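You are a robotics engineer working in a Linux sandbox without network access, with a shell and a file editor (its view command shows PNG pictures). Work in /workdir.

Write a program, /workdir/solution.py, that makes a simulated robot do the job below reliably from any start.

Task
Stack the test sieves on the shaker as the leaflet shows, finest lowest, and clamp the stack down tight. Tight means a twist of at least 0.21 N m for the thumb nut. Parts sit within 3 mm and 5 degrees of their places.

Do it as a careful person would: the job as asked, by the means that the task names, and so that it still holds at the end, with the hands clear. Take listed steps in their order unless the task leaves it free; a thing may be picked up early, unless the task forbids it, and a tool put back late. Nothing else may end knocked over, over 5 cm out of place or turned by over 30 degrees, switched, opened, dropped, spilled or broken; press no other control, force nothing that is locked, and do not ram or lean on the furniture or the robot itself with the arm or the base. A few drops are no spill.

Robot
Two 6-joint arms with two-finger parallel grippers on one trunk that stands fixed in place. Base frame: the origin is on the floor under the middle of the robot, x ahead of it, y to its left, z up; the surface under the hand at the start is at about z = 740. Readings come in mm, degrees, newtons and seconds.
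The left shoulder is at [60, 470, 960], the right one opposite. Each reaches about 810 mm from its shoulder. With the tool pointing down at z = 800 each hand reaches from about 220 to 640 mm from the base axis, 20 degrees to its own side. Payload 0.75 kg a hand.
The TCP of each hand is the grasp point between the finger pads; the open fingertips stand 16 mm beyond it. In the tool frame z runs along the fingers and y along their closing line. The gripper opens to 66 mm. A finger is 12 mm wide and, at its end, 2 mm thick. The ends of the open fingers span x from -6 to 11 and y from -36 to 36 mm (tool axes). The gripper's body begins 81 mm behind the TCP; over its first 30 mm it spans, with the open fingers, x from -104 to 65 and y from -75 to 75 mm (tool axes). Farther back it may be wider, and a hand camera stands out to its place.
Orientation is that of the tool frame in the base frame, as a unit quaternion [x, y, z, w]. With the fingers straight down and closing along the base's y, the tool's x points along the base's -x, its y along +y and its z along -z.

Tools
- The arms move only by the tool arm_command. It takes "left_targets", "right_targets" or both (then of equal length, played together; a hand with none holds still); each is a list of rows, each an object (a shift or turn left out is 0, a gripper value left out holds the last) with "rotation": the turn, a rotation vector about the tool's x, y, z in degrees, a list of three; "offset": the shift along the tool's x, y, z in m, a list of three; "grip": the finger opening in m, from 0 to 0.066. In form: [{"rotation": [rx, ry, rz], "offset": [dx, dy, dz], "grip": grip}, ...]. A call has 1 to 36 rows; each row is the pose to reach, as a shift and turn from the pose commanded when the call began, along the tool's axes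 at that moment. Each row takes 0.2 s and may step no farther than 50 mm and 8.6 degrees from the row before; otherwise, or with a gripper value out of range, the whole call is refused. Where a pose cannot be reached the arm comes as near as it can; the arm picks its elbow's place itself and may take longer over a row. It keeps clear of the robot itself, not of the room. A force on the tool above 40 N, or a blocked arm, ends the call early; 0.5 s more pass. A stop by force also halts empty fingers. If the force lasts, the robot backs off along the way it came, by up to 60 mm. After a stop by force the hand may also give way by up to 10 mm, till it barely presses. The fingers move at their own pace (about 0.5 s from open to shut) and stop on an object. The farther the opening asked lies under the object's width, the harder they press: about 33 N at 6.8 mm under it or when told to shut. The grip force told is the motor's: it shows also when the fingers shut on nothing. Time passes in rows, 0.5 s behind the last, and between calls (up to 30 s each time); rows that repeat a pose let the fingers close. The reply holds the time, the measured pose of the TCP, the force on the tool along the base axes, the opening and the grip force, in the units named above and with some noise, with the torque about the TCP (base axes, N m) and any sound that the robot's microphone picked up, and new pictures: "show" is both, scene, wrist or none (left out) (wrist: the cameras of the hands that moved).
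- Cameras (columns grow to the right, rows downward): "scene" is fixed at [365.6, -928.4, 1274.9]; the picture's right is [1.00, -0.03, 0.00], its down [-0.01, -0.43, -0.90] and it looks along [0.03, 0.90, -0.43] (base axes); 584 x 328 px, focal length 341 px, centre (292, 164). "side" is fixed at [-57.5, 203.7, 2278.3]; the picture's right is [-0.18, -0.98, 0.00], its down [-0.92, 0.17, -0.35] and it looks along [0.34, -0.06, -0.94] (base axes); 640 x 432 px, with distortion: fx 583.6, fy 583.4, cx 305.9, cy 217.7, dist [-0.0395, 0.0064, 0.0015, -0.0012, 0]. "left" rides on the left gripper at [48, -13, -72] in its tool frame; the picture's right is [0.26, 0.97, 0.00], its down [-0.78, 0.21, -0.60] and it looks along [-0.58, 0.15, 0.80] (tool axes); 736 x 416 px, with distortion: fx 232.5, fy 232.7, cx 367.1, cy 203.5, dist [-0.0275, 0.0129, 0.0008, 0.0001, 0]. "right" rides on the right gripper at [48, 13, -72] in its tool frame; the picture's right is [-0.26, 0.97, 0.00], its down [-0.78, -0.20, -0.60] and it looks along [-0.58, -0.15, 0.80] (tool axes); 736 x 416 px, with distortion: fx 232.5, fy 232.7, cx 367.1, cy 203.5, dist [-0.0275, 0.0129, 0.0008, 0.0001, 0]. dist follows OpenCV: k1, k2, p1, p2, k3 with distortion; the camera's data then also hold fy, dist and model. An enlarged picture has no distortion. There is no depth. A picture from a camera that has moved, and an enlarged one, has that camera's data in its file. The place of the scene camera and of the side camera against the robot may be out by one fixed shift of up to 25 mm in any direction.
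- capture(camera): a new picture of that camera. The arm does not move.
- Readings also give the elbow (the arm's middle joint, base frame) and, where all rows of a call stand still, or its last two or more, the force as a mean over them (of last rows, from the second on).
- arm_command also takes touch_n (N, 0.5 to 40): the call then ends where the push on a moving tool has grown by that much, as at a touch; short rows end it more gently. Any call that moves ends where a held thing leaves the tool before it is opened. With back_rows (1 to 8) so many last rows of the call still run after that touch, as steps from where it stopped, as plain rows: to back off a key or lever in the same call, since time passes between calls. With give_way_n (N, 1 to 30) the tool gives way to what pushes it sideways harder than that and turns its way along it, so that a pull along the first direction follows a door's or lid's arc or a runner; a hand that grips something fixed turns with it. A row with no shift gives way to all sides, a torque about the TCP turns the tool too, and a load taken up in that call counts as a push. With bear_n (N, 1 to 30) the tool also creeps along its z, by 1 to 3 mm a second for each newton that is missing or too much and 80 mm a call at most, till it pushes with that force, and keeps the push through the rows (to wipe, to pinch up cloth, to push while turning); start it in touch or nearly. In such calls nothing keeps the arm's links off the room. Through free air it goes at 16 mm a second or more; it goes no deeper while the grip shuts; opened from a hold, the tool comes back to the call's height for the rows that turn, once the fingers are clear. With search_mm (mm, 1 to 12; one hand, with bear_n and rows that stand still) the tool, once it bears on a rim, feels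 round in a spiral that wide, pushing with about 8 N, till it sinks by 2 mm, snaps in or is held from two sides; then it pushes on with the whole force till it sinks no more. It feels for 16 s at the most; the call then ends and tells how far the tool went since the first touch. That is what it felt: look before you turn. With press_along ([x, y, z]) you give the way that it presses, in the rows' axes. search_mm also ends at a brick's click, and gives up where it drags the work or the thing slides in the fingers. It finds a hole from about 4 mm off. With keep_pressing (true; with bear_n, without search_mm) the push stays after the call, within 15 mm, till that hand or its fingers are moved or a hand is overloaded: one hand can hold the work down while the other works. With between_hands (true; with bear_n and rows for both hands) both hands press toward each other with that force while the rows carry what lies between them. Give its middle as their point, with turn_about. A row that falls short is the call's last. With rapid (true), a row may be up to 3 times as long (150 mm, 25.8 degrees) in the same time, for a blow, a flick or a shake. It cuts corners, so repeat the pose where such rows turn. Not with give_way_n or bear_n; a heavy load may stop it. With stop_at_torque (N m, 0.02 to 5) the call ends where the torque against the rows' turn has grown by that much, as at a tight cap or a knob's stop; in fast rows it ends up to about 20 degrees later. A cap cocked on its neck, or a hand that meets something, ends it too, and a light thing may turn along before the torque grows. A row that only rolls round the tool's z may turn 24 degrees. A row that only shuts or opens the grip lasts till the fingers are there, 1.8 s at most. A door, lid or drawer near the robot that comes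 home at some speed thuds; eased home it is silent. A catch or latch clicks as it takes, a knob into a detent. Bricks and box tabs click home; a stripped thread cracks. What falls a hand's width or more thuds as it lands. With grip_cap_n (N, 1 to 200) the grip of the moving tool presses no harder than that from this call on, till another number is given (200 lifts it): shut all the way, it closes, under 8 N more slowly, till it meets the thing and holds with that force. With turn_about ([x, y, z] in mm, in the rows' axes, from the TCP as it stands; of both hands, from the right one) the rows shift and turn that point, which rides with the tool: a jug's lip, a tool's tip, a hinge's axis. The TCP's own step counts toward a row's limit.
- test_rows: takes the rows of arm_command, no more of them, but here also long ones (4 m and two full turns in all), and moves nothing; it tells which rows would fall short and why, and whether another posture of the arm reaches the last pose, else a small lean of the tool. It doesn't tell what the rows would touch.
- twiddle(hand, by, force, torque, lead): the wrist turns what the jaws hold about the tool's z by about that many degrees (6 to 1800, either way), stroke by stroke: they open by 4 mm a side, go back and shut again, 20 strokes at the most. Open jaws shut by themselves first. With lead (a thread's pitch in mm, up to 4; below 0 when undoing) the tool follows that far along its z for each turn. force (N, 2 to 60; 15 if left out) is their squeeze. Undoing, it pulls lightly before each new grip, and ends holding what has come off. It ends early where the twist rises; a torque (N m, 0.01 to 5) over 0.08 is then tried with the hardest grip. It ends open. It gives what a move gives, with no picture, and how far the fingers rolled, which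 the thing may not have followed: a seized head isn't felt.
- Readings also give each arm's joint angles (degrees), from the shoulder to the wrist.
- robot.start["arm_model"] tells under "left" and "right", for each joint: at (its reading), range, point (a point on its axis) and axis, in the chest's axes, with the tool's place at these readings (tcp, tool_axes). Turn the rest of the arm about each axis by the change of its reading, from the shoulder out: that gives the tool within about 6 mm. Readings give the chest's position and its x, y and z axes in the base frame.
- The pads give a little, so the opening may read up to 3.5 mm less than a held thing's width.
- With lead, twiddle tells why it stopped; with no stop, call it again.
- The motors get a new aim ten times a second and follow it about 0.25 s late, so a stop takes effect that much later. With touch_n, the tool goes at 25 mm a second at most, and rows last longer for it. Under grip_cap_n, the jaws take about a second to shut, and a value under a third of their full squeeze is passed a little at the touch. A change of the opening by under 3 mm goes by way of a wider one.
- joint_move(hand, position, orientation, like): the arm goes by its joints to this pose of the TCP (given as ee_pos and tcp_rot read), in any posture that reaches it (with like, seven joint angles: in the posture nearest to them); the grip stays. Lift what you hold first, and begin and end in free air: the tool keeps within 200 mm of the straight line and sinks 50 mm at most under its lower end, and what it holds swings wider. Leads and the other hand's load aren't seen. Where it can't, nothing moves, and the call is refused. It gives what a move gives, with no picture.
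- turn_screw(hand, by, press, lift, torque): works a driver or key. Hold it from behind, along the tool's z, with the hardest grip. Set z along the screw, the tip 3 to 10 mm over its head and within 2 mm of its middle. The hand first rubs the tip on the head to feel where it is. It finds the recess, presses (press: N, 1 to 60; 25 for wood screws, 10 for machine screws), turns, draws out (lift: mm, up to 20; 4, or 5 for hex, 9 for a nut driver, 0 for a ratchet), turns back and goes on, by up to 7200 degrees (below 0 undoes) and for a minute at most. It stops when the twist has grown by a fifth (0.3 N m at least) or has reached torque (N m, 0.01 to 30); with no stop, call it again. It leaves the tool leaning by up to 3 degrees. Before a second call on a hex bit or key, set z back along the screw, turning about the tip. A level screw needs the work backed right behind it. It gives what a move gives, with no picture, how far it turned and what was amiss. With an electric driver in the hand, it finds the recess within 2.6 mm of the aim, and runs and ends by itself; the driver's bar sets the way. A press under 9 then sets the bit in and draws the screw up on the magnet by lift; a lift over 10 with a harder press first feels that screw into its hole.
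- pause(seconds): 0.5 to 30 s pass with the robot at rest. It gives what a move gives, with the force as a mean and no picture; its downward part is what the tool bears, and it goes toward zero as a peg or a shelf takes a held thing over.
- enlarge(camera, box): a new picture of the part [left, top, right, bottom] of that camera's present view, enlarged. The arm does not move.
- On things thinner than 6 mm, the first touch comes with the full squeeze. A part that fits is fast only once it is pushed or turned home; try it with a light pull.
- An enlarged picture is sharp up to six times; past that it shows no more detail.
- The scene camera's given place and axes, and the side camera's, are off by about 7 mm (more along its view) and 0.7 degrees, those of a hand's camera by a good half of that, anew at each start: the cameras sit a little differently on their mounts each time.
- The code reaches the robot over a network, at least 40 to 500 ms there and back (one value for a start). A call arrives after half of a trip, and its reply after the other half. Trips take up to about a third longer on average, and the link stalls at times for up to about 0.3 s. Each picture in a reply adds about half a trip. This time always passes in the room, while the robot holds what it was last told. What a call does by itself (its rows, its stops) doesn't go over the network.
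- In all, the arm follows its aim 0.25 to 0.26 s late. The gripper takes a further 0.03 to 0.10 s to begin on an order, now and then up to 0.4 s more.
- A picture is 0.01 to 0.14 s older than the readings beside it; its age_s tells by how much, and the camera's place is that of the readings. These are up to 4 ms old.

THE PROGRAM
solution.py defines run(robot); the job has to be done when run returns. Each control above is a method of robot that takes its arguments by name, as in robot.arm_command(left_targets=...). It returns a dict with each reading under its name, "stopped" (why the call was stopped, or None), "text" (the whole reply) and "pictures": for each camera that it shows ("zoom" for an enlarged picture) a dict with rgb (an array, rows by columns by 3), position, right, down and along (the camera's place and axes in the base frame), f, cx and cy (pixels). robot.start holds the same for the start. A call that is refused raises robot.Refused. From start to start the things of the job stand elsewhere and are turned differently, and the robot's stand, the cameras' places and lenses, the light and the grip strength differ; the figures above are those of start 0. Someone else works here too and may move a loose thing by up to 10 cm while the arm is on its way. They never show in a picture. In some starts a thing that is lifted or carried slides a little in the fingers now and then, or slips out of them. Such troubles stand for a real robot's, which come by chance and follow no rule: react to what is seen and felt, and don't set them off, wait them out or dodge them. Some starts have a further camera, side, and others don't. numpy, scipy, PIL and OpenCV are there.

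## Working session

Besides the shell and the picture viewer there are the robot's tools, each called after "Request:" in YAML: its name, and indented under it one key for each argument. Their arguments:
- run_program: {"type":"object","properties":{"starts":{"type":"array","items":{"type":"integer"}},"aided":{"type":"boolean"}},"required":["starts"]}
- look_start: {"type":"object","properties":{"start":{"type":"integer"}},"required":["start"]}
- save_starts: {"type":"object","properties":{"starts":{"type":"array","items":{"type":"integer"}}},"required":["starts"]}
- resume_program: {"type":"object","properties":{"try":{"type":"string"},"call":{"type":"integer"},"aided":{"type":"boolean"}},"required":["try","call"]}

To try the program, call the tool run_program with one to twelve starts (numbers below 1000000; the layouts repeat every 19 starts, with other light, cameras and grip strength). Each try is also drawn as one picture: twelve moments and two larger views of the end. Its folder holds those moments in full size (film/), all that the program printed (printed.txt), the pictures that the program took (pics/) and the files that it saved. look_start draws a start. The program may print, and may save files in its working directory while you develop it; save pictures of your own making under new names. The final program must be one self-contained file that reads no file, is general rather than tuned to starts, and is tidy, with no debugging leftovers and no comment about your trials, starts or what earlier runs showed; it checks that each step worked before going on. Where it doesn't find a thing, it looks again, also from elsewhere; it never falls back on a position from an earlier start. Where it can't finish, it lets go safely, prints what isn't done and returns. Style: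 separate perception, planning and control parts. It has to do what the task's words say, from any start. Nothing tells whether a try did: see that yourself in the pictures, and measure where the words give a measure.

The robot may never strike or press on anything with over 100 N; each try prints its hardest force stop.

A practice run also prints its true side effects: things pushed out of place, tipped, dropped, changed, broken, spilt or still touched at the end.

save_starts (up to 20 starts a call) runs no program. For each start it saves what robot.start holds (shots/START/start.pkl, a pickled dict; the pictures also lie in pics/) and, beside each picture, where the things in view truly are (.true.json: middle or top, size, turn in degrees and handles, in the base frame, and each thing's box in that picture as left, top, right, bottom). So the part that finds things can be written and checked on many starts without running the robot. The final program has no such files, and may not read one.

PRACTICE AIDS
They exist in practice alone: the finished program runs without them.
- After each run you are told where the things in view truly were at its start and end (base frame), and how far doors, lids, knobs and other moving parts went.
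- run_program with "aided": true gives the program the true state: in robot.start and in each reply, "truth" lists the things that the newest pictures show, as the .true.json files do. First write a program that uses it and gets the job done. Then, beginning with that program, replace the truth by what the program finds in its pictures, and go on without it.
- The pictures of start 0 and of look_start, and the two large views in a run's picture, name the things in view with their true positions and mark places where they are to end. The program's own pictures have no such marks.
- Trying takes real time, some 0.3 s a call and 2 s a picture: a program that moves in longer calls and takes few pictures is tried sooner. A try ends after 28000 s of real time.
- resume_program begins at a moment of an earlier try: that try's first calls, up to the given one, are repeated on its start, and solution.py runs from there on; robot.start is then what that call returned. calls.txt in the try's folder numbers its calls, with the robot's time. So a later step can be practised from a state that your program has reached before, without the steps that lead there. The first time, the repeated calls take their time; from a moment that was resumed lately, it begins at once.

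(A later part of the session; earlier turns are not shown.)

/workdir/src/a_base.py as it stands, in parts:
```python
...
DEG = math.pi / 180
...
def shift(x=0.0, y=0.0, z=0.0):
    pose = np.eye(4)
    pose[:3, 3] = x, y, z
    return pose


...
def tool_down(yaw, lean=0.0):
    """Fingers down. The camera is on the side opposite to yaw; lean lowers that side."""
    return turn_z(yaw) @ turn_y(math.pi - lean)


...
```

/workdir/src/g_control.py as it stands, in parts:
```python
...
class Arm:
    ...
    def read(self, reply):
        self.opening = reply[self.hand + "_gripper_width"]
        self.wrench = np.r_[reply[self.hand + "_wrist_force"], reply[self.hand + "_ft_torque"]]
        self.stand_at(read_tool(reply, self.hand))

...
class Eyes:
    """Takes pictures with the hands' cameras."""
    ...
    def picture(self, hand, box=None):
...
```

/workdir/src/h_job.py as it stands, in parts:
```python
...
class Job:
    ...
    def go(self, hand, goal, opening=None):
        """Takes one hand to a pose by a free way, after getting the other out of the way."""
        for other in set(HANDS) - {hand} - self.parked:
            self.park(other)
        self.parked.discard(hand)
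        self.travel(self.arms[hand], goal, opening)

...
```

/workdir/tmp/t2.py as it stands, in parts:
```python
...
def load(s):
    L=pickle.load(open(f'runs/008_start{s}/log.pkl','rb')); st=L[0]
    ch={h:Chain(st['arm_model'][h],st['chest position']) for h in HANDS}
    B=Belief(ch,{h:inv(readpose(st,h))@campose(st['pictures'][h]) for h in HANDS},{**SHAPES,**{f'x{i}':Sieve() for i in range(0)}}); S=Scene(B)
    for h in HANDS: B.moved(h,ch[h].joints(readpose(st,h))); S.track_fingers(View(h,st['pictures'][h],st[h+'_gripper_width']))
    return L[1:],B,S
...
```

```bash
cd /workdir; cat src/g_control.py src/h_job.py
```

```text
# ----------------------------------------------------------------- control

def read_tool(reply, hand):
    pose = shift(*reply[hand + "_ee_pos"])
    pose[:3, :3] = Rotation.from_quat(reply[hand + "_tcp_rot"]).as_matrix()
    return pose


def read_camera(picture):
    pose = shift(*picture["position"])
    pose[:3, :3] = Rotation.from_matrix(np.c_[picture["right"], picture["down"], picture["along"]]).as_matrix()
    return pose


class Arm:
    """Drives one arm.

    plan is the posture it should be in, aim the one that the motors are told, q the one it is in. Each
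    joint trails its aim by a sag under load and by its friction, on the side that it last turned to.
    """

    def __init__(self, robot, hand, belief):
        self.robot, self.hand, self.belief, self.chain = robot, hand, belief, belief.chains[hand]
        self.load = None
        self.read(robot.start)
        self.forget_aim()

    def read(self, reply):
        self.opening = reply[self.hand + "_gripper_width"]
        self.wrench = np.r_[reply[self.hand + "_wrist_force"], reply[self.hand + "_ft_torque"]]
        self.stand_at(read_tool(reply, self.hand))

    def stand_at(self, pose):
        self.q = self.chain.joints(pose)
        self.belief.moved(self.hand, self.q)

    def tool(self):
        return self.belief.tool(self.hand)

    def lag(self, q):
        on_elbow = 0.49 * math.sin(q[1] + q[2]) + 0.08 * math.sin(q[1] + q[2] + q[4])
        on_shoulder = on_elbow + 0.73 * math.sin(q[1])
        sag = np.array([0, -1.28 * on_shoulder, -1.25 * on_elbow, 0, -0.07, 0])
        friction = np.array([0.25, 0.87 * max(on_shoulder, 0.3), 1.05 * on_elbow, 0.2, 0.15, 0.33])
        return (sag + self.sides * friction) * DEG

    def forget_aim(self):
        self.plan, self.aim, self.sides, self.aim_known = self.q, self.q, np.zeros(6), False

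    def reset_aim(self):
        """Rows count from an aim that is not told; a move to an absolute pose makes it known."""
        self.plan = self.q
        self.glide(self.q + self.lag(self.q))

    def glide(self, aim):
        """One short move by the joints, which ends more exactly than rows do."""
        pose = self.chain.tool(aim)
        try:
            reply = self.robot.joint_move(hand=self.hand, position=pose[:3, 3].tolist(),
                                          orientation=Rotation.from_matrix(pose[:3, :3]).as_quat().tolist(),
                                          like=(np.insert(aim, 2, 0) / DEG + self.chain.READING).tolist())
        except self.robot.Refused as e:
            log('REFUSED', e)
            return self.play([aim])
        self.aim, self.aim_known = aim, True
        self.take(reply)

    def take(self, reply):
        self.read(reply)
        if reply["stopped"]:
            self.forget_aim()
            raise Trouble(f"the {self.hand} arm stopped: {reply['stopped']}")

    def play(self, aims, grip=None, **options):
        """Takes the aim through these postures, a row each."""
        queue, rows = list(aims), []
        start = last = self.chain.tool(self.aim)
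        previous = self.aim
        while queue:
            pose = self.chain.tool(queue[0])
            step, total = to_step(inv(last) @ pose), to_step(inv(start) @ pose)
            if norm(step[:3]) > 48 or norm(step[3:]) > 8.3 * DEG:
                queue.insert(0, (previous + queue[0]) / 2)
                continue
            rows.append({"offset": (total[:3] / 1000).tolist(), "rotation": (total[3:] / DEG).tolist()})
            if grip is not None:
                rows[-1]["grip"] = grip / 1000
            previous, last = queue.pop(0), pose
            if not queue or len(rows) == 36 or norm(total[3:]) > 150 * DEG:
                reply = self.robot.arm_command(**{self.hand + "_targets": rows}, **options)
                self.aim, start, rows = previous, last, []
                self.take(reply)

    def grip(self, opening, **options):
        self.play([self.aim], opening, **options)

    def spaced(self, path, stride, swing):
        """Postures along a path from the planned one, one a row, eased in and out."""
        path = np.array([self.plan, *path])
        fine = np.vstack([path[:1]] + [np.linspace(a, b, 2 + int(abs(b - a).max() / (2 * DEG)))[1:]
                                       for a, b in zip(path, path[1:])])
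        tools = [self.chain.tool(q) for q in fine]
        steps = np.array([to_step(inv(a) @ b) for a, b in zip(tools, tools[1:])])
        time = np.r_[0, np.cumsum(np.maximum(norm(steps[:, :3], axis=1) / stride, norm(steps[:, 3:], axis=1) / swing) + 1e-9)]
        count = math.ceil(time[-1] + 1) if time[-1] > 0.5 else 1
        speed = np.minimum(1, np.minimum(np.arange(count) + 1, count - np.arange(count)) / 2)
        marks = np.cumsum(speed) / speed.sum() * time[-1]
        return np.array([np.interp(marks, time, column) for column in fine.T]).T

    def follow(self, path, stride=32.0, swing=7 * DEG, grip=None, **options):
        """Follows postures, leading each joint by its lag."""
        aims, turned = [], self.plan
        for self.plan in self.spaced(path, stride, swing):
            going = abs(self.plan - turned) > 0.06 * DEG
            self.sides = np.where(going, np.sign(self.plan - turned), self.sides)
            turned = np.where(going, self.plan, turned)
            aims.append(self.plan + self.lag(self.plan))
        self.play(aims, grip, **options)

    def lift(self, height, stride=12.0, **options):
        """Goes straight up, or down, from the planned pose."""
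        pose = self.chain.tool(self.plan)
        self.follow([self.chain.joints(shift(z=z) @ pose) for z in np.linspace(0, height, 2 + int(abs(height) / 6))[1:]],
                    stride, **options)

    def sink(self, depth):
        """Goes down, with the lead of each joint kept as it is."""
        lag, self.plan = self.aim - self.plan, self.chain.joints(shift(z=-depth) @ self.chain.tool(self.plan))
        self.glide(self.plan + lag)

    def step_to(self, q):
        self.sides, self.plan = np.where(abs(q - self.plan) > 0.06 * DEG, np.sign(q - self.plan), self.sides), q
        self.glide(q + self.lag(q))

    def miss(self, goal, spot):
        """The shift of a spot that rides with the tool, and the turn, that are left to the goal; base axes."""
        tool = self.tool()
        return np.r_[carry(goal, spot) - carry(tool, spot), to_step(goal @ inv(tool))[3:]]

    def dock(self, goal, spot, angle):
        """Corrects what is left to the goal; turns smaller than angle are let be.

        The arm backs off and comes down again with every joint turning the same way each time, so
        that friction leaves the same lag each time.
        """
        miss, centre = self.miss(goal, spot), carry(self.tool(), spot)
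        miss[3:] *= norm(miss[3:]) > angle
        miss[:3] *= 1 - 0.4 * np.exp(-(miss[:3] / 1.2) ** 2)
        true = shift(*centre) @ to_pose(miss) @ shift(*-centre) @ self.belief.tool(self.hand, self.plan)
        end = self.belief.posture_for(self.hand, true)
        pose = self.chain.tool(end)
        back = self.chain.joints(shift(z=8) @ pose)
        back[:3] = np.minimum(back, end - 0.5 * DEG)[:3]
        wrist = self.chain.frames(back)[3, :3, 3] - self.chain.frames(end)[3, :3, 3]
        self.step_to(self.chain.joints(shift(*wrist) @ pose))
        self.step_to(end)

    def near(self, goal, spot, across, height, angle):
        miss = self.miss(goal, spot)
        return norm(miss[:2]) < across and abs(miss[2]) < height and norm(miss[3:]) < angle

    def settle(self, goal, spot, across, height, angle, tries=5):
        for _ in range(tries):
            if self.near(goal, spot, across, height, angle):
                return True
            self.dock(goal, spot, 0.85 * angle)
        return self.near(goal, spot, across, height, angle)


class Eyes:
    """Takes pictures with the hands' cameras."""
    AHEAD = (160, 0, 576, 235)

    def __init__(self, robot, arms):
        self.robot, self.arms = robot, arms
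        self.lenses = {hand: View(hand, robot.start["pictures"][hand], arms[hand].opening) for hand in HANDS}

    def picture(self, hand, box=None):
        arm = self.arms[hand]
        if box is None:
            picture = self.robot.capture(camera=hand)["pictures"][hand]
        else:
            picture = self.robot.enlarge(camera=hand, box=[int(round(edge)) for edge in box])["pictures"]["zoom"]
        arm.stand_at(read_camera(picture) @ inv(arm.belief.mounts[hand]))
        return View(hand, picture, arm.opening)

    def on(self, hand, *bodies):
        """An enlarged picture that takes in these bodies."""
        lens, belief = self.lenses[hand], self.arms[hand].belief
        points = np.vstack([carry(belief.sight(hand, body)[0], body.shape.stencil[:, :3] - (0, 0, depth))
                            for body in bodies for depth in (0, body.shape.height)])
        pixels = np.clip(lens.project(points), 0, lens.size)
        low, high = pixels.min(0) - 16, pixels.max(0) + 16
        least = points[:, 2].min() / lens.focal[0]
        size = lens.size * np.clip(((high - low) / lens.size).max(), min(0.25 / least, 0.6), 1)
        corner = np.clip((low + high - size) / 2, 0, lens.size - size)
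        return self.picture(hand, [*corner, *(corner + size)] if size[0] < 0.9 * lens.size[0] else None)


# --------------------------------------------------------------------- job

class Job:
    STATIONS = [("left", 440, 110, 10), ("left", 335, 110, 0), ("left", 335, 480, 0), ("left", 440, 480, 10),
                ("right", 335, -290, 0), ("right", 440, -290, 10), ("right", 335, -110, 0), ("right", 410, -110, 10),
                ("left", 440, 300, 10), ("left", 335, 300, 0), ("right", 440, -470, 10), ("right", 335, -470, 0)]
    SIDE = {"left": 1, "right": -1}

    def __init__(self, robot):
        start = robot.start
        self.robot = robot
        self.belief = Belief({hand: Chain(start["arm_model"][hand], start["chest position"]) for hand in HANDS},
                             {hand: inv(read_tool(start, hand)) @ read_camera(start["pictures"][hand]) for hand in HANDS}, SHAPES)
        self.bodies, self.scene, self.planner = self.belief.bodies, Scene(self.belief), Planner(self.belief)
        self.shaker = self.bodies["shaker"]
        self.arms = {hand: Arm(robot, hand, self.belief) for hand in HANDS}
        self.eyes = Eyes(robot, self.arms)
        self.parked = set()

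    # Moving

    def go(self, hand, goal, opening=None):
        """Takes one hand to a pose by a free way, after getting the other out of the way."""
        for other in set(HANDS) - {hand} - self.parked:
            self.park(other)
        self.parked.discard(hand)
        self.travel(self.arms[hand], goal, opening)

    def travel(self, arm, goal, opening=None):
        if not arm.aim_known:
            arm.reset_aim()
        arm.follow(self.planner.route(arm.hand, goal, max(opening or 0, arm.opening), arm.load), grip=opening)

    def park(self, hand):
        self.travel(self.arms[hand], shift(320, 430 * self.SIDE[hand], 1080) @ tool_down(0))
        self.parked.add(hand)

    # Looking

    def survey(self, wanted):
        """Looks over the table, from one station after another, until these things are found."""
        for attempt, (hand, x, y, lean) in itertools.product(range(2), self.STATIONS):
            if all(body.pose is not None for body in wanted):
                break
            self.go(hand, shift(x + 30 * attempt, y, 1060 - lean) @ tool_down(-self.SIDE[hand] * (15 - 30 * attempt) * DEG, lean * DEG), 4)
            view = self.eyes.picture(hand, Eyes.AHEAD)
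            self.scene.sweep(view)
            self.read_labels(view)
            if self.shaker.pose is not None:
                self.planner.fence()

    def read_labels(self, view):
        for name in RINGS[1:]:
            body = self.bodies[name]
            if body.pose is not None and not (body.label_known or body.placed or body.holder) and self.scene.shown(view, body) > 0.8:
                self.scene.read_label(view, body)

    def inspect(self, body):
        """Looks at a sieve from the side, to find its labels."""
        eyes = []
        while body.name in RINGS[1:] and not body.label_known and len(eyes) < 2:
            (cost, tool), hand = min(((self.planner.viewpoint(hand, body.pose[:3, 3], 4, (body,), avoid=eyes), hand) for hand in HANDS),
                                     key=lambda option: option[0][0])
            if tool is None:
                return
            self.go(hand, tool, 4)
            eyes.append(self.belief.camera(hand)[:3, 3])
            view = self.eyes.on(hand, body)
            self.find_again(view, body)
            self.scene.read_label(view, body)

    def find_again(self, view, body):
        """Tracks a part that should stand on the table, or gives it up for lost."""
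        if not self.scene.track(view, body, 0.65):
            body.pose = None
            self.scene.sweep(self.eyes.picture(view.hand))
            raise Trouble(f"the {body.name} is not where it was")

    def check_load(self, arm, view):
        """Measures how the held part lies in the fingers now."""
        for spread, support in (((0.7, 0.7, 0.7, 1.5, 1.5, 1), 0.65), ((3, 3, 4, 9, 9, 4), 0.65)):
            self.belief.loosen(arm.load, spread)
            if self.scene.track(view, arm.load, support):
                return
        raise Trouble(f"the {arm.load.name} is not in the hand")

    def track_stack(self, view):
        for body in [self.shaker] + [body for body in self.belief.known() if body.placed and not body.holder][-2:]:
            self.scene.track(view, body, 0.7, 0.04 if body is self.shaker else 0.12)

    # Picking and placing

    def pick(self, body, grip):
        arm, spot = self.arms[grip.hand], np.array([Fingers.middle, 0, Fingers.tip - 5])
        spin = grip.spin - heading(body.pose)

        def goal(rise):
            return shift(z=rise) @ grip.spun(heading(body.pose) + spin).tool(body.pose)

        self.go(grip.hand, goal(45), body.shape.opening)
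        self.find_again(self.eyes.on(arm.hand, body), body)
        arm.dock(goal(17), spot, 0)
        self.find_again(self.eyes.on(arm.hand, body), body)
        arm.settle(goal(17), spot, 1.5, 3, 1.5 * DEG, 3)
        arm.sink(-arm.miss(goal(0), spot)[2])
        arm.grip(0)
        arm.load, body.placed = body, False
        self.belief.assume(body, inv(arm.tool()) @ body.pose, (1.2, 1.2, 0.8, 1.5, 1.5, 0.7), arm.hand)
        arm.lift(22)
        self.check_load(arm, self.eyes.on(arm.hand, body))

    def release(self, arm, rest, spread):
        """Opens the fingers and lifts them off the part, which should stay at rest."""
        body = arm.load
        arm.grip(body.shape.opening)
        arm.load = None
        self.belief.assume(body, rest, spread)
        arm.lift(30)
        return self.scene.track(self.eyes.on(arm.hand, body), body, 0.65)

    def set_down(self, arm, spot):
        body = arm.load
        self.go(arm.hand, shift(z=25) @ spot @ inv(body.pose))
        self.check_load(arm, self.eyes.on(arm.hand, body))
        arm.dock(shift(z=8) @ spot @ inv(body.pose), body.pose[:3, 3], 0)
        arm.sink(self.belief.place(body)[2, 3] - spot[2, 3] + 2.5)
        now = self.belief.place(body)
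        if not self.release(arm, upright(*now[:2, 3], spot[2, 3], heading(now)), (2, 2, 0.1, 0.1, 0.1, 1)):
            body.pose = None

    def recover(self):
        """Gets both hands empty and clear of the work."""
        for arm in self.arms.values():
            body = arm.load
            if not arm.aim_known:
                arm.reset_aim()
            if body:
                try:
                    self.check_load(arm, self.eyes.on(arm.hand, body))
                except Trouble:
                    arm.load = body.pose = body.holder = None
                    continue
                arm.lift(body.shape.entry + 10)
                self.set_down(arm, self.planner.resting_place(arm.hand, body))

    def seat(self, body, yaw=0.0):
        """Where a part of the stack, or the yoke, belongs; yaw counts from the shaker's x."""
        order = STACK + ("yoke",)
        below = [self.bodies[name] for name in order[:order.index(body.name)]]
        height = Shaker.ring + sum(part.shape.pitch for part in below + [body])
        off = np.zeros(2)
        if below and body.name in STACK:
            off = (inv(self.shaker.pose) @ below[-1].pose)[:2, 3]
            off *= max(0, 1 - 0.8 / (norm(off) + 1e-9))
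        return self.shaker.pose @ upright(*off, height, yaw)

    def line_up(self, arm, goal, across, angle):
        """Brings the held part to goal(), looking and correcting until it is there."""
        body = arm.load
        for looks in range(4):
            view = self.eyes.on(arm.hand, body)
            self.check_load(arm, view)
            self.track_stack(view)
            tool, spot = goal() @ inv(body.pose), carry(body.pose, np.array([0, 0, -body.shape.height]))
            close = arm.near(tool, spot, 2.5, 4, 2 * DEG)
            if arm.settle(tool, spot, across, 1.8, angle) and close:
                return

    def insert(self, arm, yaw):
        body = arm.load
        entry = body.shape.entry

        def goal(rise):
            return shift(z=rise) @ self.seat(body, yaw)

        self.go(arm.hand, goal(entry + 20) @ inv(body.pose))
        view = self.eyes.on(arm.hand, body)
        self.check_load(arm, view)
        self.track_stack(view)
        arm.dock(goal(entry + 5) @ inv(body.pose), body.pose[:3, 3], 0)
        self.line_up(arm, lambda: goal(entry + 3), 0.65, 1.0 * DEG)
        arm.sink(self.belief.place(body)[2, 3] - goal(-2)[2, 3])
        seen = self.release(arm, goal(0), (1, 1, 2, 2.5, 2.5, 1))
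        off = inv(goal(0)) @ body.pose
        if not seen or abs(off[2, 3]) > 1.5 or tilt(off) > 2.2 * DEG:
            raise Trouble(f"the {body.name} does not sit in its place")
        self.belief.assume(body, goal(0) @ upright(*off[:2, 3], 0, heading(off)), (0.25, 0.25, 0.1, 0.1, 0.1, 0.3))
        body.placed = True

    def stack(self, body):
        seat = self.seat(body, 90 * DEG if body.name == "yoke" else 0)
        rises = (0, body.shape.entry + 16)
        endings = self.planner.ranked(body, self.planner.grips(body.shape, self.planner.spins_on(body, seat)), seat, rises)
        for _ in range(10):
            try:
                self.survey([body])
                self.inspect(body)
                move = self.planner.move(body, seat, endings)
                arm, yaw = self.arms[move.grip.hand], heading(body.pose) + move.turn
                self.pick(body, move.grip)
                if move.spot is not None:
                    self.set_down(arm, move.spot @ turn_z(yaw))
                    continue
                self.insert(arm, yaw - heading(self.shaker.pose))
                return
            except Trouble as trouble:
                log("TROUBLE", trouble)
                self.recover()
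        raise Trouble(f"the {body.name} is not in its place")

    def begin(self):
        for hand in HANDS:
            self.scene.track_fingers(self.eyes.lenses[hand])
        self.survey(self.bodies.values())

    def run(self):
        self.begin()
        for name in STACK + ("yoke",):
            self.stack(self.bodies[name])


def run(robot):
    Job(robot).run()
```

```bash
cd /workdir; cat dev/spy.py dev/build.py dev/n1.py dev/r1.py dev/snap.py dev/ov.py; ls dev tmp runs
```

```text
# ---- development harness
import pickle, time, traceback, os, sys
np.set_printoptions(precision=2, suppress=True, linewidth=200)
LOG = open('log.txt', 'w'); G = dict(calls=0, view=None, n=0, job=None, t=0.0, truth=None, moves=[])
def log(*a): print('[%d %.0fs]' % (G['calls'], G['t']), *a, file=LOG, flush=True)
def sixs(T): s = to_step(T); return np.r_[s[:3], s[3:] / DEG]
class Spy:
    def __init__(self, robot): self.r = robot; self.start = robot.start; self.Refused = robot.Refused
    def __getattr__(self, name):
        f = getattr(self.r, name)
        def call(**k):
            r = f(**k); G['calls'] += 1; G['t'] = r.get('time', G['t']); G['last'] = r
            if r.get('truth'): G['truth'] = r['truth']
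            if name not in ('capture', 'enlarge'):
                G['moves'].append((G['calls'], name, k, {a: b for a, b in r.items() if a not in ('pictures', 'truth')}))
                extra = [l for l in r['text'].splitlines() if not l.startswith(('time', 'left_', 'right_', 'chest', 'left joints allow', 'right joints allow'))]
                if r.get('stopped') or extra: log('   REPLY', name, r.get('stopped'), extra)
            return r
        return call
def state(job):
    B = job.belief
    return dict(errors={h: B.errors[h].copy() for h in HANDS}, postures=dict(B.postures), cov=B.cov.copy(), mounts=B.mounts,
                chains={h: dict(B.chains[h].__dict__) for h in HANDS},
                bodies={n: {k: v for k, v in b.__dict__.items() if k != 'shape'} for n, b in B.bodies.items()},
                arms={h: {k: (v.name if k == 'load' and v else v) for k, v in a.__dict__.items() if k not in ('robot', 'belief', 'chain')} for h, a in job.arms.items()},
                job={k: v for k, v in job.__dict__.items() if isinstance(v, (set, dict, list, int, float)) and k not in ('bodies', 'arms')}, calls=G['calls'])
def flush_view():
    v = G['view']
    if v is None: return
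    im = np.ascontiguousarray(((v.rgb[:, :, ::-1] / 255.) ** .7 * 255).astype(np.uint8))
    for P, col in v.marks:
        for u in v.project(P):
            if abs(u).max() < 1e4: x, y = int(round(u[0])), int(round(u[1])); cv2.rectangle(im, (x, y), (x + 1, y), col, -1)
    cv2.putText(im, str(v.n), (4, 16), 0, .6, (0, 255, 255), 2)
    cv2.imwrite('o%03d.jpg' % v.n, im); G['view'] = None
def hook(cls, name):
    def deco(f):
        old = getattr(cls, name); setattr(cls, name, lambda self, *a, **k: f(old, self, *a, **k))
    return deco
@hook(Eyes, 'picture')
def _(old, self, hand, box=None):
    flush_view(); v = old(self, hand, box); G['n'] += 1; v.n = G['n']; v.marks = []; G['view'] = v
    pickle.dump(dict(hand=hand, png=cv2.imencode('.png', v.rgb)[1], f=v.focal, c=v.centre, dist=v.dist, opening=v.opening, state=state(G['job']), truth=G['truth']), open('s%03d.pkl' % v.n, 'wb'))
    log('  look', v.n, hand, None if box is None else np.round(box)); return v
@hook(Scene, 'match')
def _(old, self, view, body, within=None):
    m = old(self, view, body, within); G['m'] = m; return m
@hook(Scene, 'track')
def _(old, self, view, body, *a, **k):
    ok = old(self, view, body, *a, **k); m = G['m']; sh = m.share
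    log('    track', body.name, 'OK' if ok else 'FAIL', 'sup %.2f sh %.2f sc %.2f' % (m.support, sh, m.score), sixs(inv(m.expected) @ m.pose))
    if hasattr(view, 'marks') and np.isfinite(m.score): view.marks.append((carry(m.pose, m._visible(m.pose)[:, :3]), (0, 255, 0) if ok else (0, 0, 255)))
    return ok
@hook(Scene, 'adopt')
def _(old, self, view, name, pose, m):
    old(self, view, name, pose, m); log('    adopt', name, self.bodies[name].pose[:3, 3], 'sc %.2f' % m.score)
    if hasattr(view, 'marks'): view.marks.append((carry(m.pose, m._visible(m.pose)[:, :3]), (255, 255, 0)))
D6 = np.array([1, 1, 1, DEG, DEG, DEG])
@hook(Arm, 'dock')
def _(old, self, goal, spot, angle):
    m0 = self.miss(goal, spot); old(self, goal, spot, angle); log('  dock', m0 / D6, '->', self.miss(goal, spot) / D6)
@hook(Planner, 'move')
def _(old, self, body, *a):
    t = time.process_time(); m = old(self, body, *a); g = m.grip
    log('MOVE', body.name, 'label' if body.label_known else '', g.hand, 'twist %.0f lean %.0f spin %.0f turn %.0f cost %.1f' % (g.twist / DEG, g.lean / DEG, g.spin / DEG, wrap(m.turn) / DEG, m.cost), None if m.spot is None else m.spot[:2, 3], '%.1fs' % (time.process_time() - t)); return m
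@hook(Arm, 'sink')
def _(old, self, depth, *a, **k):
    spot = np.array([3, 0, 9.]) if self.load is None else carry(self.load.pose, np.array([0, 0, -self.load.shape.height])); goal = shift(z=-depth) @ self.tool()
    old(self, depth, *a, **k); log('  sink %.1f' % depth, self.miss(goal, spot) / D6, 'F', self.wrench, 'w', self.opening)
@hook(Job, 'release')
def _(old, self, arm, rest, spread):
    body = arm.load; log(' release', body.name, sixs(inv(rest) @ self.belief.place(body))); ok = old(self, arm, rest, spread); log(' rests', ok, sixs(inv(rest) @ body.pose)); return ok
for _n in ('pick', 'insert', 'set_down', 'inspect', 'survey', 'park', 'stack'):
    def _h(old, self, *a, _n=_n, **k):
        if _n == 'stack': pickle.dump(state(self), open('mark_%s.pkl' % a[0].name.replace(' ', '_'), 'wb'))
        if _n not in ('survey', 'inspect'): log(' ' + _n, *[getattr(x, 'name', getattr(x, 'hand', x if isinstance(x, str) else '')) for x in a])
        return old(self, *a, **k)
    hook(Job, _n)(_h)
@hook(Job, '__init__')
def _(old, self, robot):
    G['job'] = self; old(self, robot)
def restore(job, S):
    B = job.belief; B.errors = S['errors']; B.postures = S['postures']; B.cov = S['cov']; B.mounts = S['mounts']
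    for n, d in S['bodies'].items(): B.bodies[n].__dict__.update(d)
    for h, d in S['arms'].items():
        job.arms[h].__dict__.update(d); job.arms[h].load = B.bodies[d['load']] if d['load'] else None
    job.__dict__.update(S['job']); G['calls'] = S['calls']
    if job.shaker.pose is not None: job.planner.fence()
def resumed(robot, folder, mark):
    robot.start = pickle.load(open(folder + '/start.pkl', 'rb')); job = Job(robot); restore(job, pickle.load(open('%s/mark_%s.pkl' % (folder, mark), 'rb'))); return job
_run = run; main = _run
def run(robot):
    spy = Spy(robot); t = time.process_time()
    try: main(spy)
    except Exception: log(traceback.format_exc()); print(traceback.format_exc()[-600:])
    finally:
        flush_view(); pickle.dump(G['moves'], open('moves.pkl', 'wb')); pickle.dump(spy.start, open('start.pkl', 'wb')); log('END cpu %.0f' % (time.process_time() - t))
        if G['job']: pickle.dump(state(G['job']), open('mark_end.pkl', 'wb'))
"""build.py [extra.py]: joins the modules, and a development tail, into solution.py"""
import sys,glob
s=''.join(open(f).read() for f in sorted(glob.glob('/workdir/src/*.py'))).rstrip()+'\n'
for f in sys.argv[1:]: s+='\n\n'+open('/workdir/dev/'+f).read()
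open('/workdir/solution.py','w').write(s); compile(s,'s','exec'); print(len(s.splitlines()),'lines')
def scene_zoom(robot, P, size, name):
    c = robot.start['pictures']['scene']; v = carry(inv(read_camera(c)), np.array(P)); u = np.array([c['cx'], c['cy']]) + c['f'] * v[:2] / v[2]
    h = c['f'] * size / v[2] / 2; w = h * c['rgb'].shape[1] / c['rgb'].shape[0]
    p = robot.enlarge(camera='scene', box=[int(u[0] - w), int(u[1] - h), int(u[0] + w), int(u[1] + h)])['pictures']['zoom']
    cv2.imwrite('z_%s.png' % name, np.asarray(p['rgb'])[:, :, ::-1])
def main(robot):
    job = resumed(robot, '/workdir/runs/017_start1', 'end'); P = job.planner; B = job.belief
    body = min((job.bodies[n] for n in NUTS), key=lambda b: -b.pose[1, 3])
    def stud(rise): return job.shaker.pose @ shift(0, Shaker.span, Shaker.tip + Nut.height + rise)
    for lean in (0, 8, 16, 24, 32, 40):
        print(lean, [round(min(P.grip_cost(body, Grip('left', body.shape, 0, lean * DEG, s * DEG), stud(0), (-12, 15)), 99), 1) for s in range(-150, 90, 15)])
    grip = P.ranked(body, [Grip('left', body.shape, 0, 16 * DEG, s) for s in P.SPINS], body.pose)[0][1]
    job.pick(body, grip); arm = job.arms['left']
    B.respin(body, grip.spin - heading(B.place(body)))
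    yaw = 10 * DEG
    def goal(rise): return stud(rise) @ turn_z(yaw)
    job.go('left', goal(22) @ inv(body.pose))
    view = job.eyes.on('left', body, job.bodies['yoke']); job.check_load(arm, view); job.track_stack(view)
    arm.dock(goal(7) @ inv(body.pose), body.pose[:3, 3], 0)
    job.line_up(arm, lambda: goal(4), 0.5, 1.2 * DEG)
    pickle.dump(state(job), open('mark_hover.pkl', 'wb'))
    scene_zoom(robot, stud(0)[:3, 3], 100, 'hover')
    for k in range(5):
        arm.sink(4 if k == 0 else 2); log('at', sixs(inv(goal(0)) @ B.place(body)))
    scene_zoom(robot, stud(0)[:3, 3], 100, 'down')
    view = job.eyes.on('left', body); job.check_load(arm, view); job.track_stack(view); log('at', sixs(inv(goal(0)) @ B.place(body)))
def main(robot):
    job = resumed(robot, '/workdir/runs/013_start1', 'black')
    for name in ('black', 'cover', 'yoke'): job.stack(job.bodies[name])
"""loads a saved look"""
from lib import *
class FakeChain(Chain):
    def __init__(s,d): s.__dict__.update(d)
def belief_of(S):
    B=Belief({h:FakeChain(S['chains'][h]) for h in HANDS},S['mounts'],SHAPES); B.errors=S['errors']; B.postures=S['postures']; B.cov=S['cov']
    for n,d in S['bodies'].items(): B.bodies[n].__dict__.update(d)
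    return B
def snap(f,n):
    d=pickle.load(open(f'/workdir/runs/{f}/s{n:03d}.pkl','rb')); B=belief_of(d['state'])
    v=View(d['hand'],dict(rgb=cv2.imdecode(d['png'],1),f=d['f'][0],fy=d['f'][1],cx=d['c'][0]+.5,cy=d['c'][1]+.5,dist=d['dist']),d['opening'])
    return v,B,d
def sixs(T): s=to_step(T); return np.r_[s[:3],s[3:]/DEG]
"""ov.py folder n n n: sheet of overlays -> tmp/a.png"""
import sys,cv2,numpy as np
f=sys.argv[1]; L=[cv2.imread(f'/workdir/runs/{f}/o{int(n):03d}.jpg') for n in sys.argv[2:]]
L=[cv2.resize(i,(736,416)) for i in L]
if len(L)%2 and len(L)>1: L.append(L[0]*0)
cv2.imwrite('/workdir/tmp/a.png',np.vstack([np.hstack(L[i:i+2]) for i in range(0,len(L),2)]))
dev:
base.py
build.py
e1.py
e2.py
e3.py
e4.py
kin0.py
lib.py
n1.py
off.py
ov.py
r1.py
snap.py
spy.py
x1.py
x2.py
x3.py
x4.py

runs:
002_start0
003_start0
004_start0
005_start0
005_start16
006_start0
007_start0
008_start19
008_start20
008_start21
008_start22
008_start23
008_start24
008_start25
008_start26
008_start27
008_start28
009_start0
010_start0
011_start0
012_start0
013_start1
013_start2
013_start3
014_start6
015_start1
016_start1
017_start1
018_start1
019_start8

tmp:
M.pkl
X.pkl
a.png
b.png
c1.py
c2.py
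cal0.pkl
cal16.pkl
camerr.py
dims.py
e1.py
f1.py
f2.py
f3.py
g1.py
g2.py
g3.py
g4.py
g5.py
grid.py
j1.py
j2.py
j3.py
j4.py
j5.py
j6.py
j7.py
j8.py
lay.py
m1.py
m_scene0.png
m_scene1.png
m_scene2.png
m_side0.png
m_side1.png
m_side2.png
mont.py
o0
o1
o16
o2
p1.py
p2.py
p3.py
p4.py
p5.py
p6.py
q.py
rows19.pkl
rows24.pkl
shakers.pkl
showlog.py
t1.py
t2.py
t3.py
t4.py
t5.py
t6.py
t7.py
t8.py
truth0.json
truth1.json
truth10.json
truth11.json
truth12.json
truth13.json
truth14.json
truth15.json
truth16.json
truth17.json
truth18.json
truth2.json
truth3.json
truth4.json
truth5.json
truth6.json
truth7.json
truth8.json
truth9.json
```

View /workdir/start0/pics/000_scene.png

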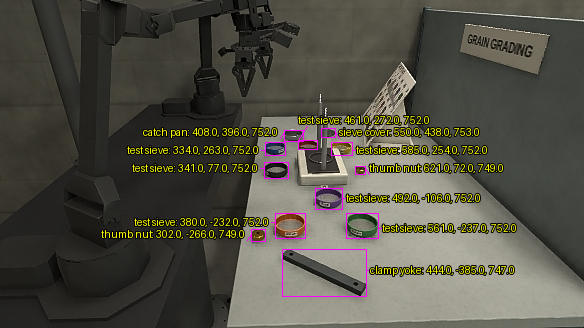

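```bash
cd /workdir; cat tmp/p6.py tmp/p3.py tmp/t8.py dev/lib.py; python - <<'E'
import json
for s in range(19):
    t=json.load(open(f'/workdir/tmp/truth{s}.json'))
    if s==0: print(json.dumps(t)[:1500])
E
```

```text
import sys,time; sys.path.insert(0,'/workdir/dev')
from snap import *
S=pickle.load(open(f'/workdir/runs/019_start8/mark_end.pkl','rb')); B=belief_of(S); P=Planner(B); P.fence()
class J(Job):
    def __init__(s): s.belief=B; s.bodies=B.bodies; s.shaker=B.bodies['shaker']
b=B.bodies['green']; seat=J().seat(b)
t=time.time(); E=P.ranked(b,P.grips(b.shape,P.spins_on(b,seat)),seat,(0,22)); print(time.time()-t,len(E),[(round(c,1),g.hand,round(g.twist/DEG),round(g.lean/DEG),round(g.spin/DEG)) for c,g in E[:70:4]])
print([(s[:2,3].round().tolist(),round(c,1)) for s,c in P.spots(b)])
for n,x in B.bodies.items(): print(n,x.pose[:3,3])
import sys,time; sys.path.insert(0,'/workdir/dev')
from snap import *
names=list(STACK)+['yoke']+list(NUTS)
def truth_belief(s):
    S=pickle.load(open('/workdir/runs/013_start1/mark_pan.pkl','rb')); B=belief_of(S)
    for h in HANDS: B.errors[h]*=0
    T=json.load(open(f'/workdir/tmp/truth{s}.json')); sh=pickle.load(open('/workdir/tmp/shakers.pkl','rb'))[s]
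    B.bodies['shaker'].pose=upright(round((sh[0]-40)/50)*50+40,round((sh[1]-40)/50)*50+40,785.5)
    for n,t in zip(names,T):
        B.bodies[n].pose=upright(*t['centre'][:2],740+SHAPES[n].height,(t['yaw']+(90 if n in RINGS else 0))*DEG); B.bodies[n].label_known=n in RINGS[1:]
    return B
if __name__=='__main__':
  for s in range(19):
    B=truth_belief(s); P=Planner(B); P.fence()
    for n in names:
        b=B.bodies[n]; d=min(norm(b.pose[:2,3]-c.shoulder[:2]) for c in B.chains.values())
        if d>640:
            R=P.ranked(b,P.grips(b.shape,P.spins_on(b,b.pose)),b.pose)
            print(s,n,b.pose[:2,3],round(d),len(R),[(round(c,1),g.hand,round(g.lean/DEG),round(g.spin/DEG)) for c,g in R[:2]])
        if n in RINGS: b.pose=b.pose@shift(z=-500)
import sys,time; sys.path.insert(0,'/workdir/dev')
from snap import *
import re
PIN=shift(Fingers.middle,0,Fingers.tip-5)
for f in sys.argv[1:]:
  last={}
  for p in sorted(glob.glob(f'/workdir/runs/{f}/s[0-9]*.pkl')):
    n=int(p[-7:-4]); v,B,d=snap(f,n); nm=d['state']['arms'][v.hand]['load']
    if not nm: continue
    out=[]
    for sp in ((.6,.3,.6,.7,1.2,.7),(3,.5,3,3,12,4)):
        v,B,d=snap(f,n); b=B.bodies[nm]; B.loosen(b,sp,PIN); t=time.time(); m=Scene(B).match(v,b)
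        P=B.mount(v.hand); e=sixs(inv(PIN)@P@m.pose@inv(P@m.expected)@PIN)
        out.append((m.score+.002*m.surprise,m.support,e,time.time()-t))
    if out[1][0]>out[0][0]+.015 or abs(out[1][2][3:]).max()>2: print(f,n,nm,*['%.2f %.2f %s'%(a,b,c.round(1)) for a,b,c,_ in out])
"""loads the source modules into one namespace for offline work"""
import glob,pickle,json,sys
def source(upto='z'):
    return ''.join(open(f).read() for f in sorted(glob.glob('/workdir/src/*.py')) if f.split('/')[-1][0]<=upto)
exec(compile(source(),'src','exec'),globals())
np.set_printoptions(precision=2,suppress=True,linewidth=200)
def campose(p):
    T=np.eye(4); T[:3,:3]=Rotation.from_matrix(np.c_[p['right'],p['down'],p['along']]).as_matrix(); T[:3,3]=p['position']; return T
def readpose(r,h):
    T=np.eye(4); T[:3,:3]=Rotation.from_quat(r[h+'_tcp_rot']).as_matrix(); T[:3,3]=r[h+'_ee_pos']; return T
def truth(s):
    T={}
    for f in glob.glob(f'/workdir/shots/{s%19}/pics/*.true.json'):
        for t in json.load(open(f))['things']: T[(t['name'],tuple(t['centre']))]=t
    return list(T.values())
def overlay(view,items,sc=1,gamma=.7):
    im=cv2.resize(((view.rgb[:,:,::-1]/255.)**gamma*255).astype(np.uint8),None,fx=sc,fy=sc,interpolation=cv2.INTER_CUBIC)
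    for P,col in items:
        for u in (view.project(P)+.5)*sc-.5:
            if abs(u).max()<1e4:
                x,y=int(round(u[0])),int(round(u[1]))
                if sc>1: cv2.circle(im,(x,y),1,col,-1)
                else: cv2.rectangle(im,(x,y),(x+1,y),col,-1)
    return im
def sheet(L,n,name='/workdir/tmp/a.png'):
    h=max(i.shape[0] for i in L); w=max(i.shape[1] for i in L)
    L=[cv2.copyMakeBorder(i,0,h-i.shape[0],0,w-i.shape[1],0) for i in L]
    while len(L)%n: L.append(L[0]*0)
    cv2.imwrite(name,np.vstack([np.hstack(L[i:i+n]) for i in range(0,len(L),n)]))
[{"name": "catch pan", "centre": [408.0, 396.0, 752.0], "size": [77.0, 77.0, 24.0], "yaw": 129.0, "tilt": 0, "foot_top_z": [740.0, 764.0], "box": [188, 249, 218, 279]}, {"name": "test sieve", "centre": [492.0, -106.0, 752.0], "size": [77.0, 77.0, 24.0], "yaw": -23.0, "tilt": 0, "foot_top_z": [740.0, 764.0], "box": [366, 190, 394, 218]}, {"name": "test sieve", "centre": [334.0, 263.0, 752.0], "size": [77.0, 77.0, 24.0], "yaw": -137.0, "tilt": 0, "foot_top_z": [740.0, 764.0], "box": [249, 275, 272, 297]}, {"name": "test sieve", "centre": [561.0, -237.0, 752.0], "size": [77.0, 77.0, 24.0], "yaw": 145.0, "tilt": 0, "foot_top_z": [740.0, 764.0], "box": [406, 160, 434, 188]}, {"name": "test sieve", "centre": [585.0, 254.0, 752.0], "size": [77.0, 77.0, 24.0], "yaw": -15.0, "tilt": 0, "foot_top_z": [740.0, 764.0], "box": [233, 181, 261, 208]}, {"name": "test sieve", "centre": [380.0, -232.0, 752.0], "size": [77.0, 77.0, 24.0], "yaw": 4.0, "tilt": 0, "foot_top_z": [740.0, 764.0], "box": [427, 242, 445, 249]}, {"name": "test sieve", "centre": [461.0, 272.0, 752.0], "size": [77.0, 77.0, 24.0], "yaw": -30.0, "tilt": 0, "foot_top_z": [740.0, 764.0], "box": [232, 223, 261, 252]}, {"name": "test sieve", "centre":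 [341.0, 77.0, 752.0], "size": [77.0, 77.0, 24.0], "yaw": -62.0, "tilt": 0, "foot_top_z": [740.0, 764.0], "box": [311, 252, 340, 282]}, {"name": "sieve cover", "centre": [550.0, 438.0, 753.0], "size": [77.0, 77.0, 27.0], "yaw": 21.0, "tilt": 0, "foot_top_z": [740.0, 767.0], "box": [
```

```bash
cd /workdir; ls runs/008_start19 runs/008_start19/pics runs/019_start8 | head -80; ls pics | head; ls runs/003_start0 runs/003_start0/pics | head -60
```

```text
runs/008_start19:
calls.txt
film
film.png
log.pkl
pics
printed.txt
solution.py

runs/008_start19/pics:
000_left.json
000_left.png
000_right.json
000_right.png
000_scene.json
000_scene.png
000_side.json
000_side.png
004_left.json
004_left.png
005_zoom.json
005_zoom.png
008_zoom.json
008_zoom.png
010_zoom.json
010_zoom.png
012_zoom.json
012_zoom.png
014_right.json
014_right.png
015_zoom.json
015_zoom.png
018_zoom.json
018_zoom.png

runs/019_start8:
calls.txt
film
film.png
log.txt
mark_blue.pkl
mark_end.pkl
mark_green.pkl
mark_pan.pkl
mark_purple.pkl
moves.pkl
o001.jpg
o002.jpg
o003.jpg
o004.jpg
o005.jpg
o006.jpg
o007.jpg
o008.jpg
o009.jpg
o010.jpg
o011.jpg
o012.jpg
o013.jpg
o014.jpg
o015.jpg
o016.jpg
o017.jpg
o018.jpg
o019.jpg
o020.jpg
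o021.jpg
o022.jpg
o023.jpg
o024.jpg
o025.jpg
o026.jpg
o027.jpg
o028.jpg
o029.jpg
o030.jpg
o031.jpg
o032.jpg
o033.jpg
pics
runs/003_start0:
calls.txt
film
film.png
log.pkl
pics
printed.txt
solution.py

runs/003_start0/pics:
000_left.json
000_left.png
000_right.json
000_right.png
000_scene.json
000_scene.png
000_side.json
000_side.png
006_zoom.json
006_zoom.png
007_zoom.json
007_zoom.png
008_right.json
008_right.png
013_zoom.json
013_zoom.png
014_zoom.json
014_zoom.png
015_right.json
015_right.png
017_zoom.json
017_zoom.png
018_zoom.json
018_zoom.png
019_right.json
019_right.png
022_zoom.json
022_zoom.png
023_zoom.json
023_zoom.png
024_zoom.json
024_zoom.png
```

```bash
cd /workdir; cat > dev/l1.py <<'E'
def main(robot):
    job = Job(robot)
    job.go('left', shift(480, 380, 1000) @ tool_down(0, 45 * DEG), 4)
    job.eyes.picture('left')
    job.eyes.picture('left', Eyes.AHEAD)
E
python - <<'E'
import re
p='/workdir/src/f_plan.py'; s=open(p).read()
E
python dev/build.py spy.py l1.py
```

```text
1627 lines
```

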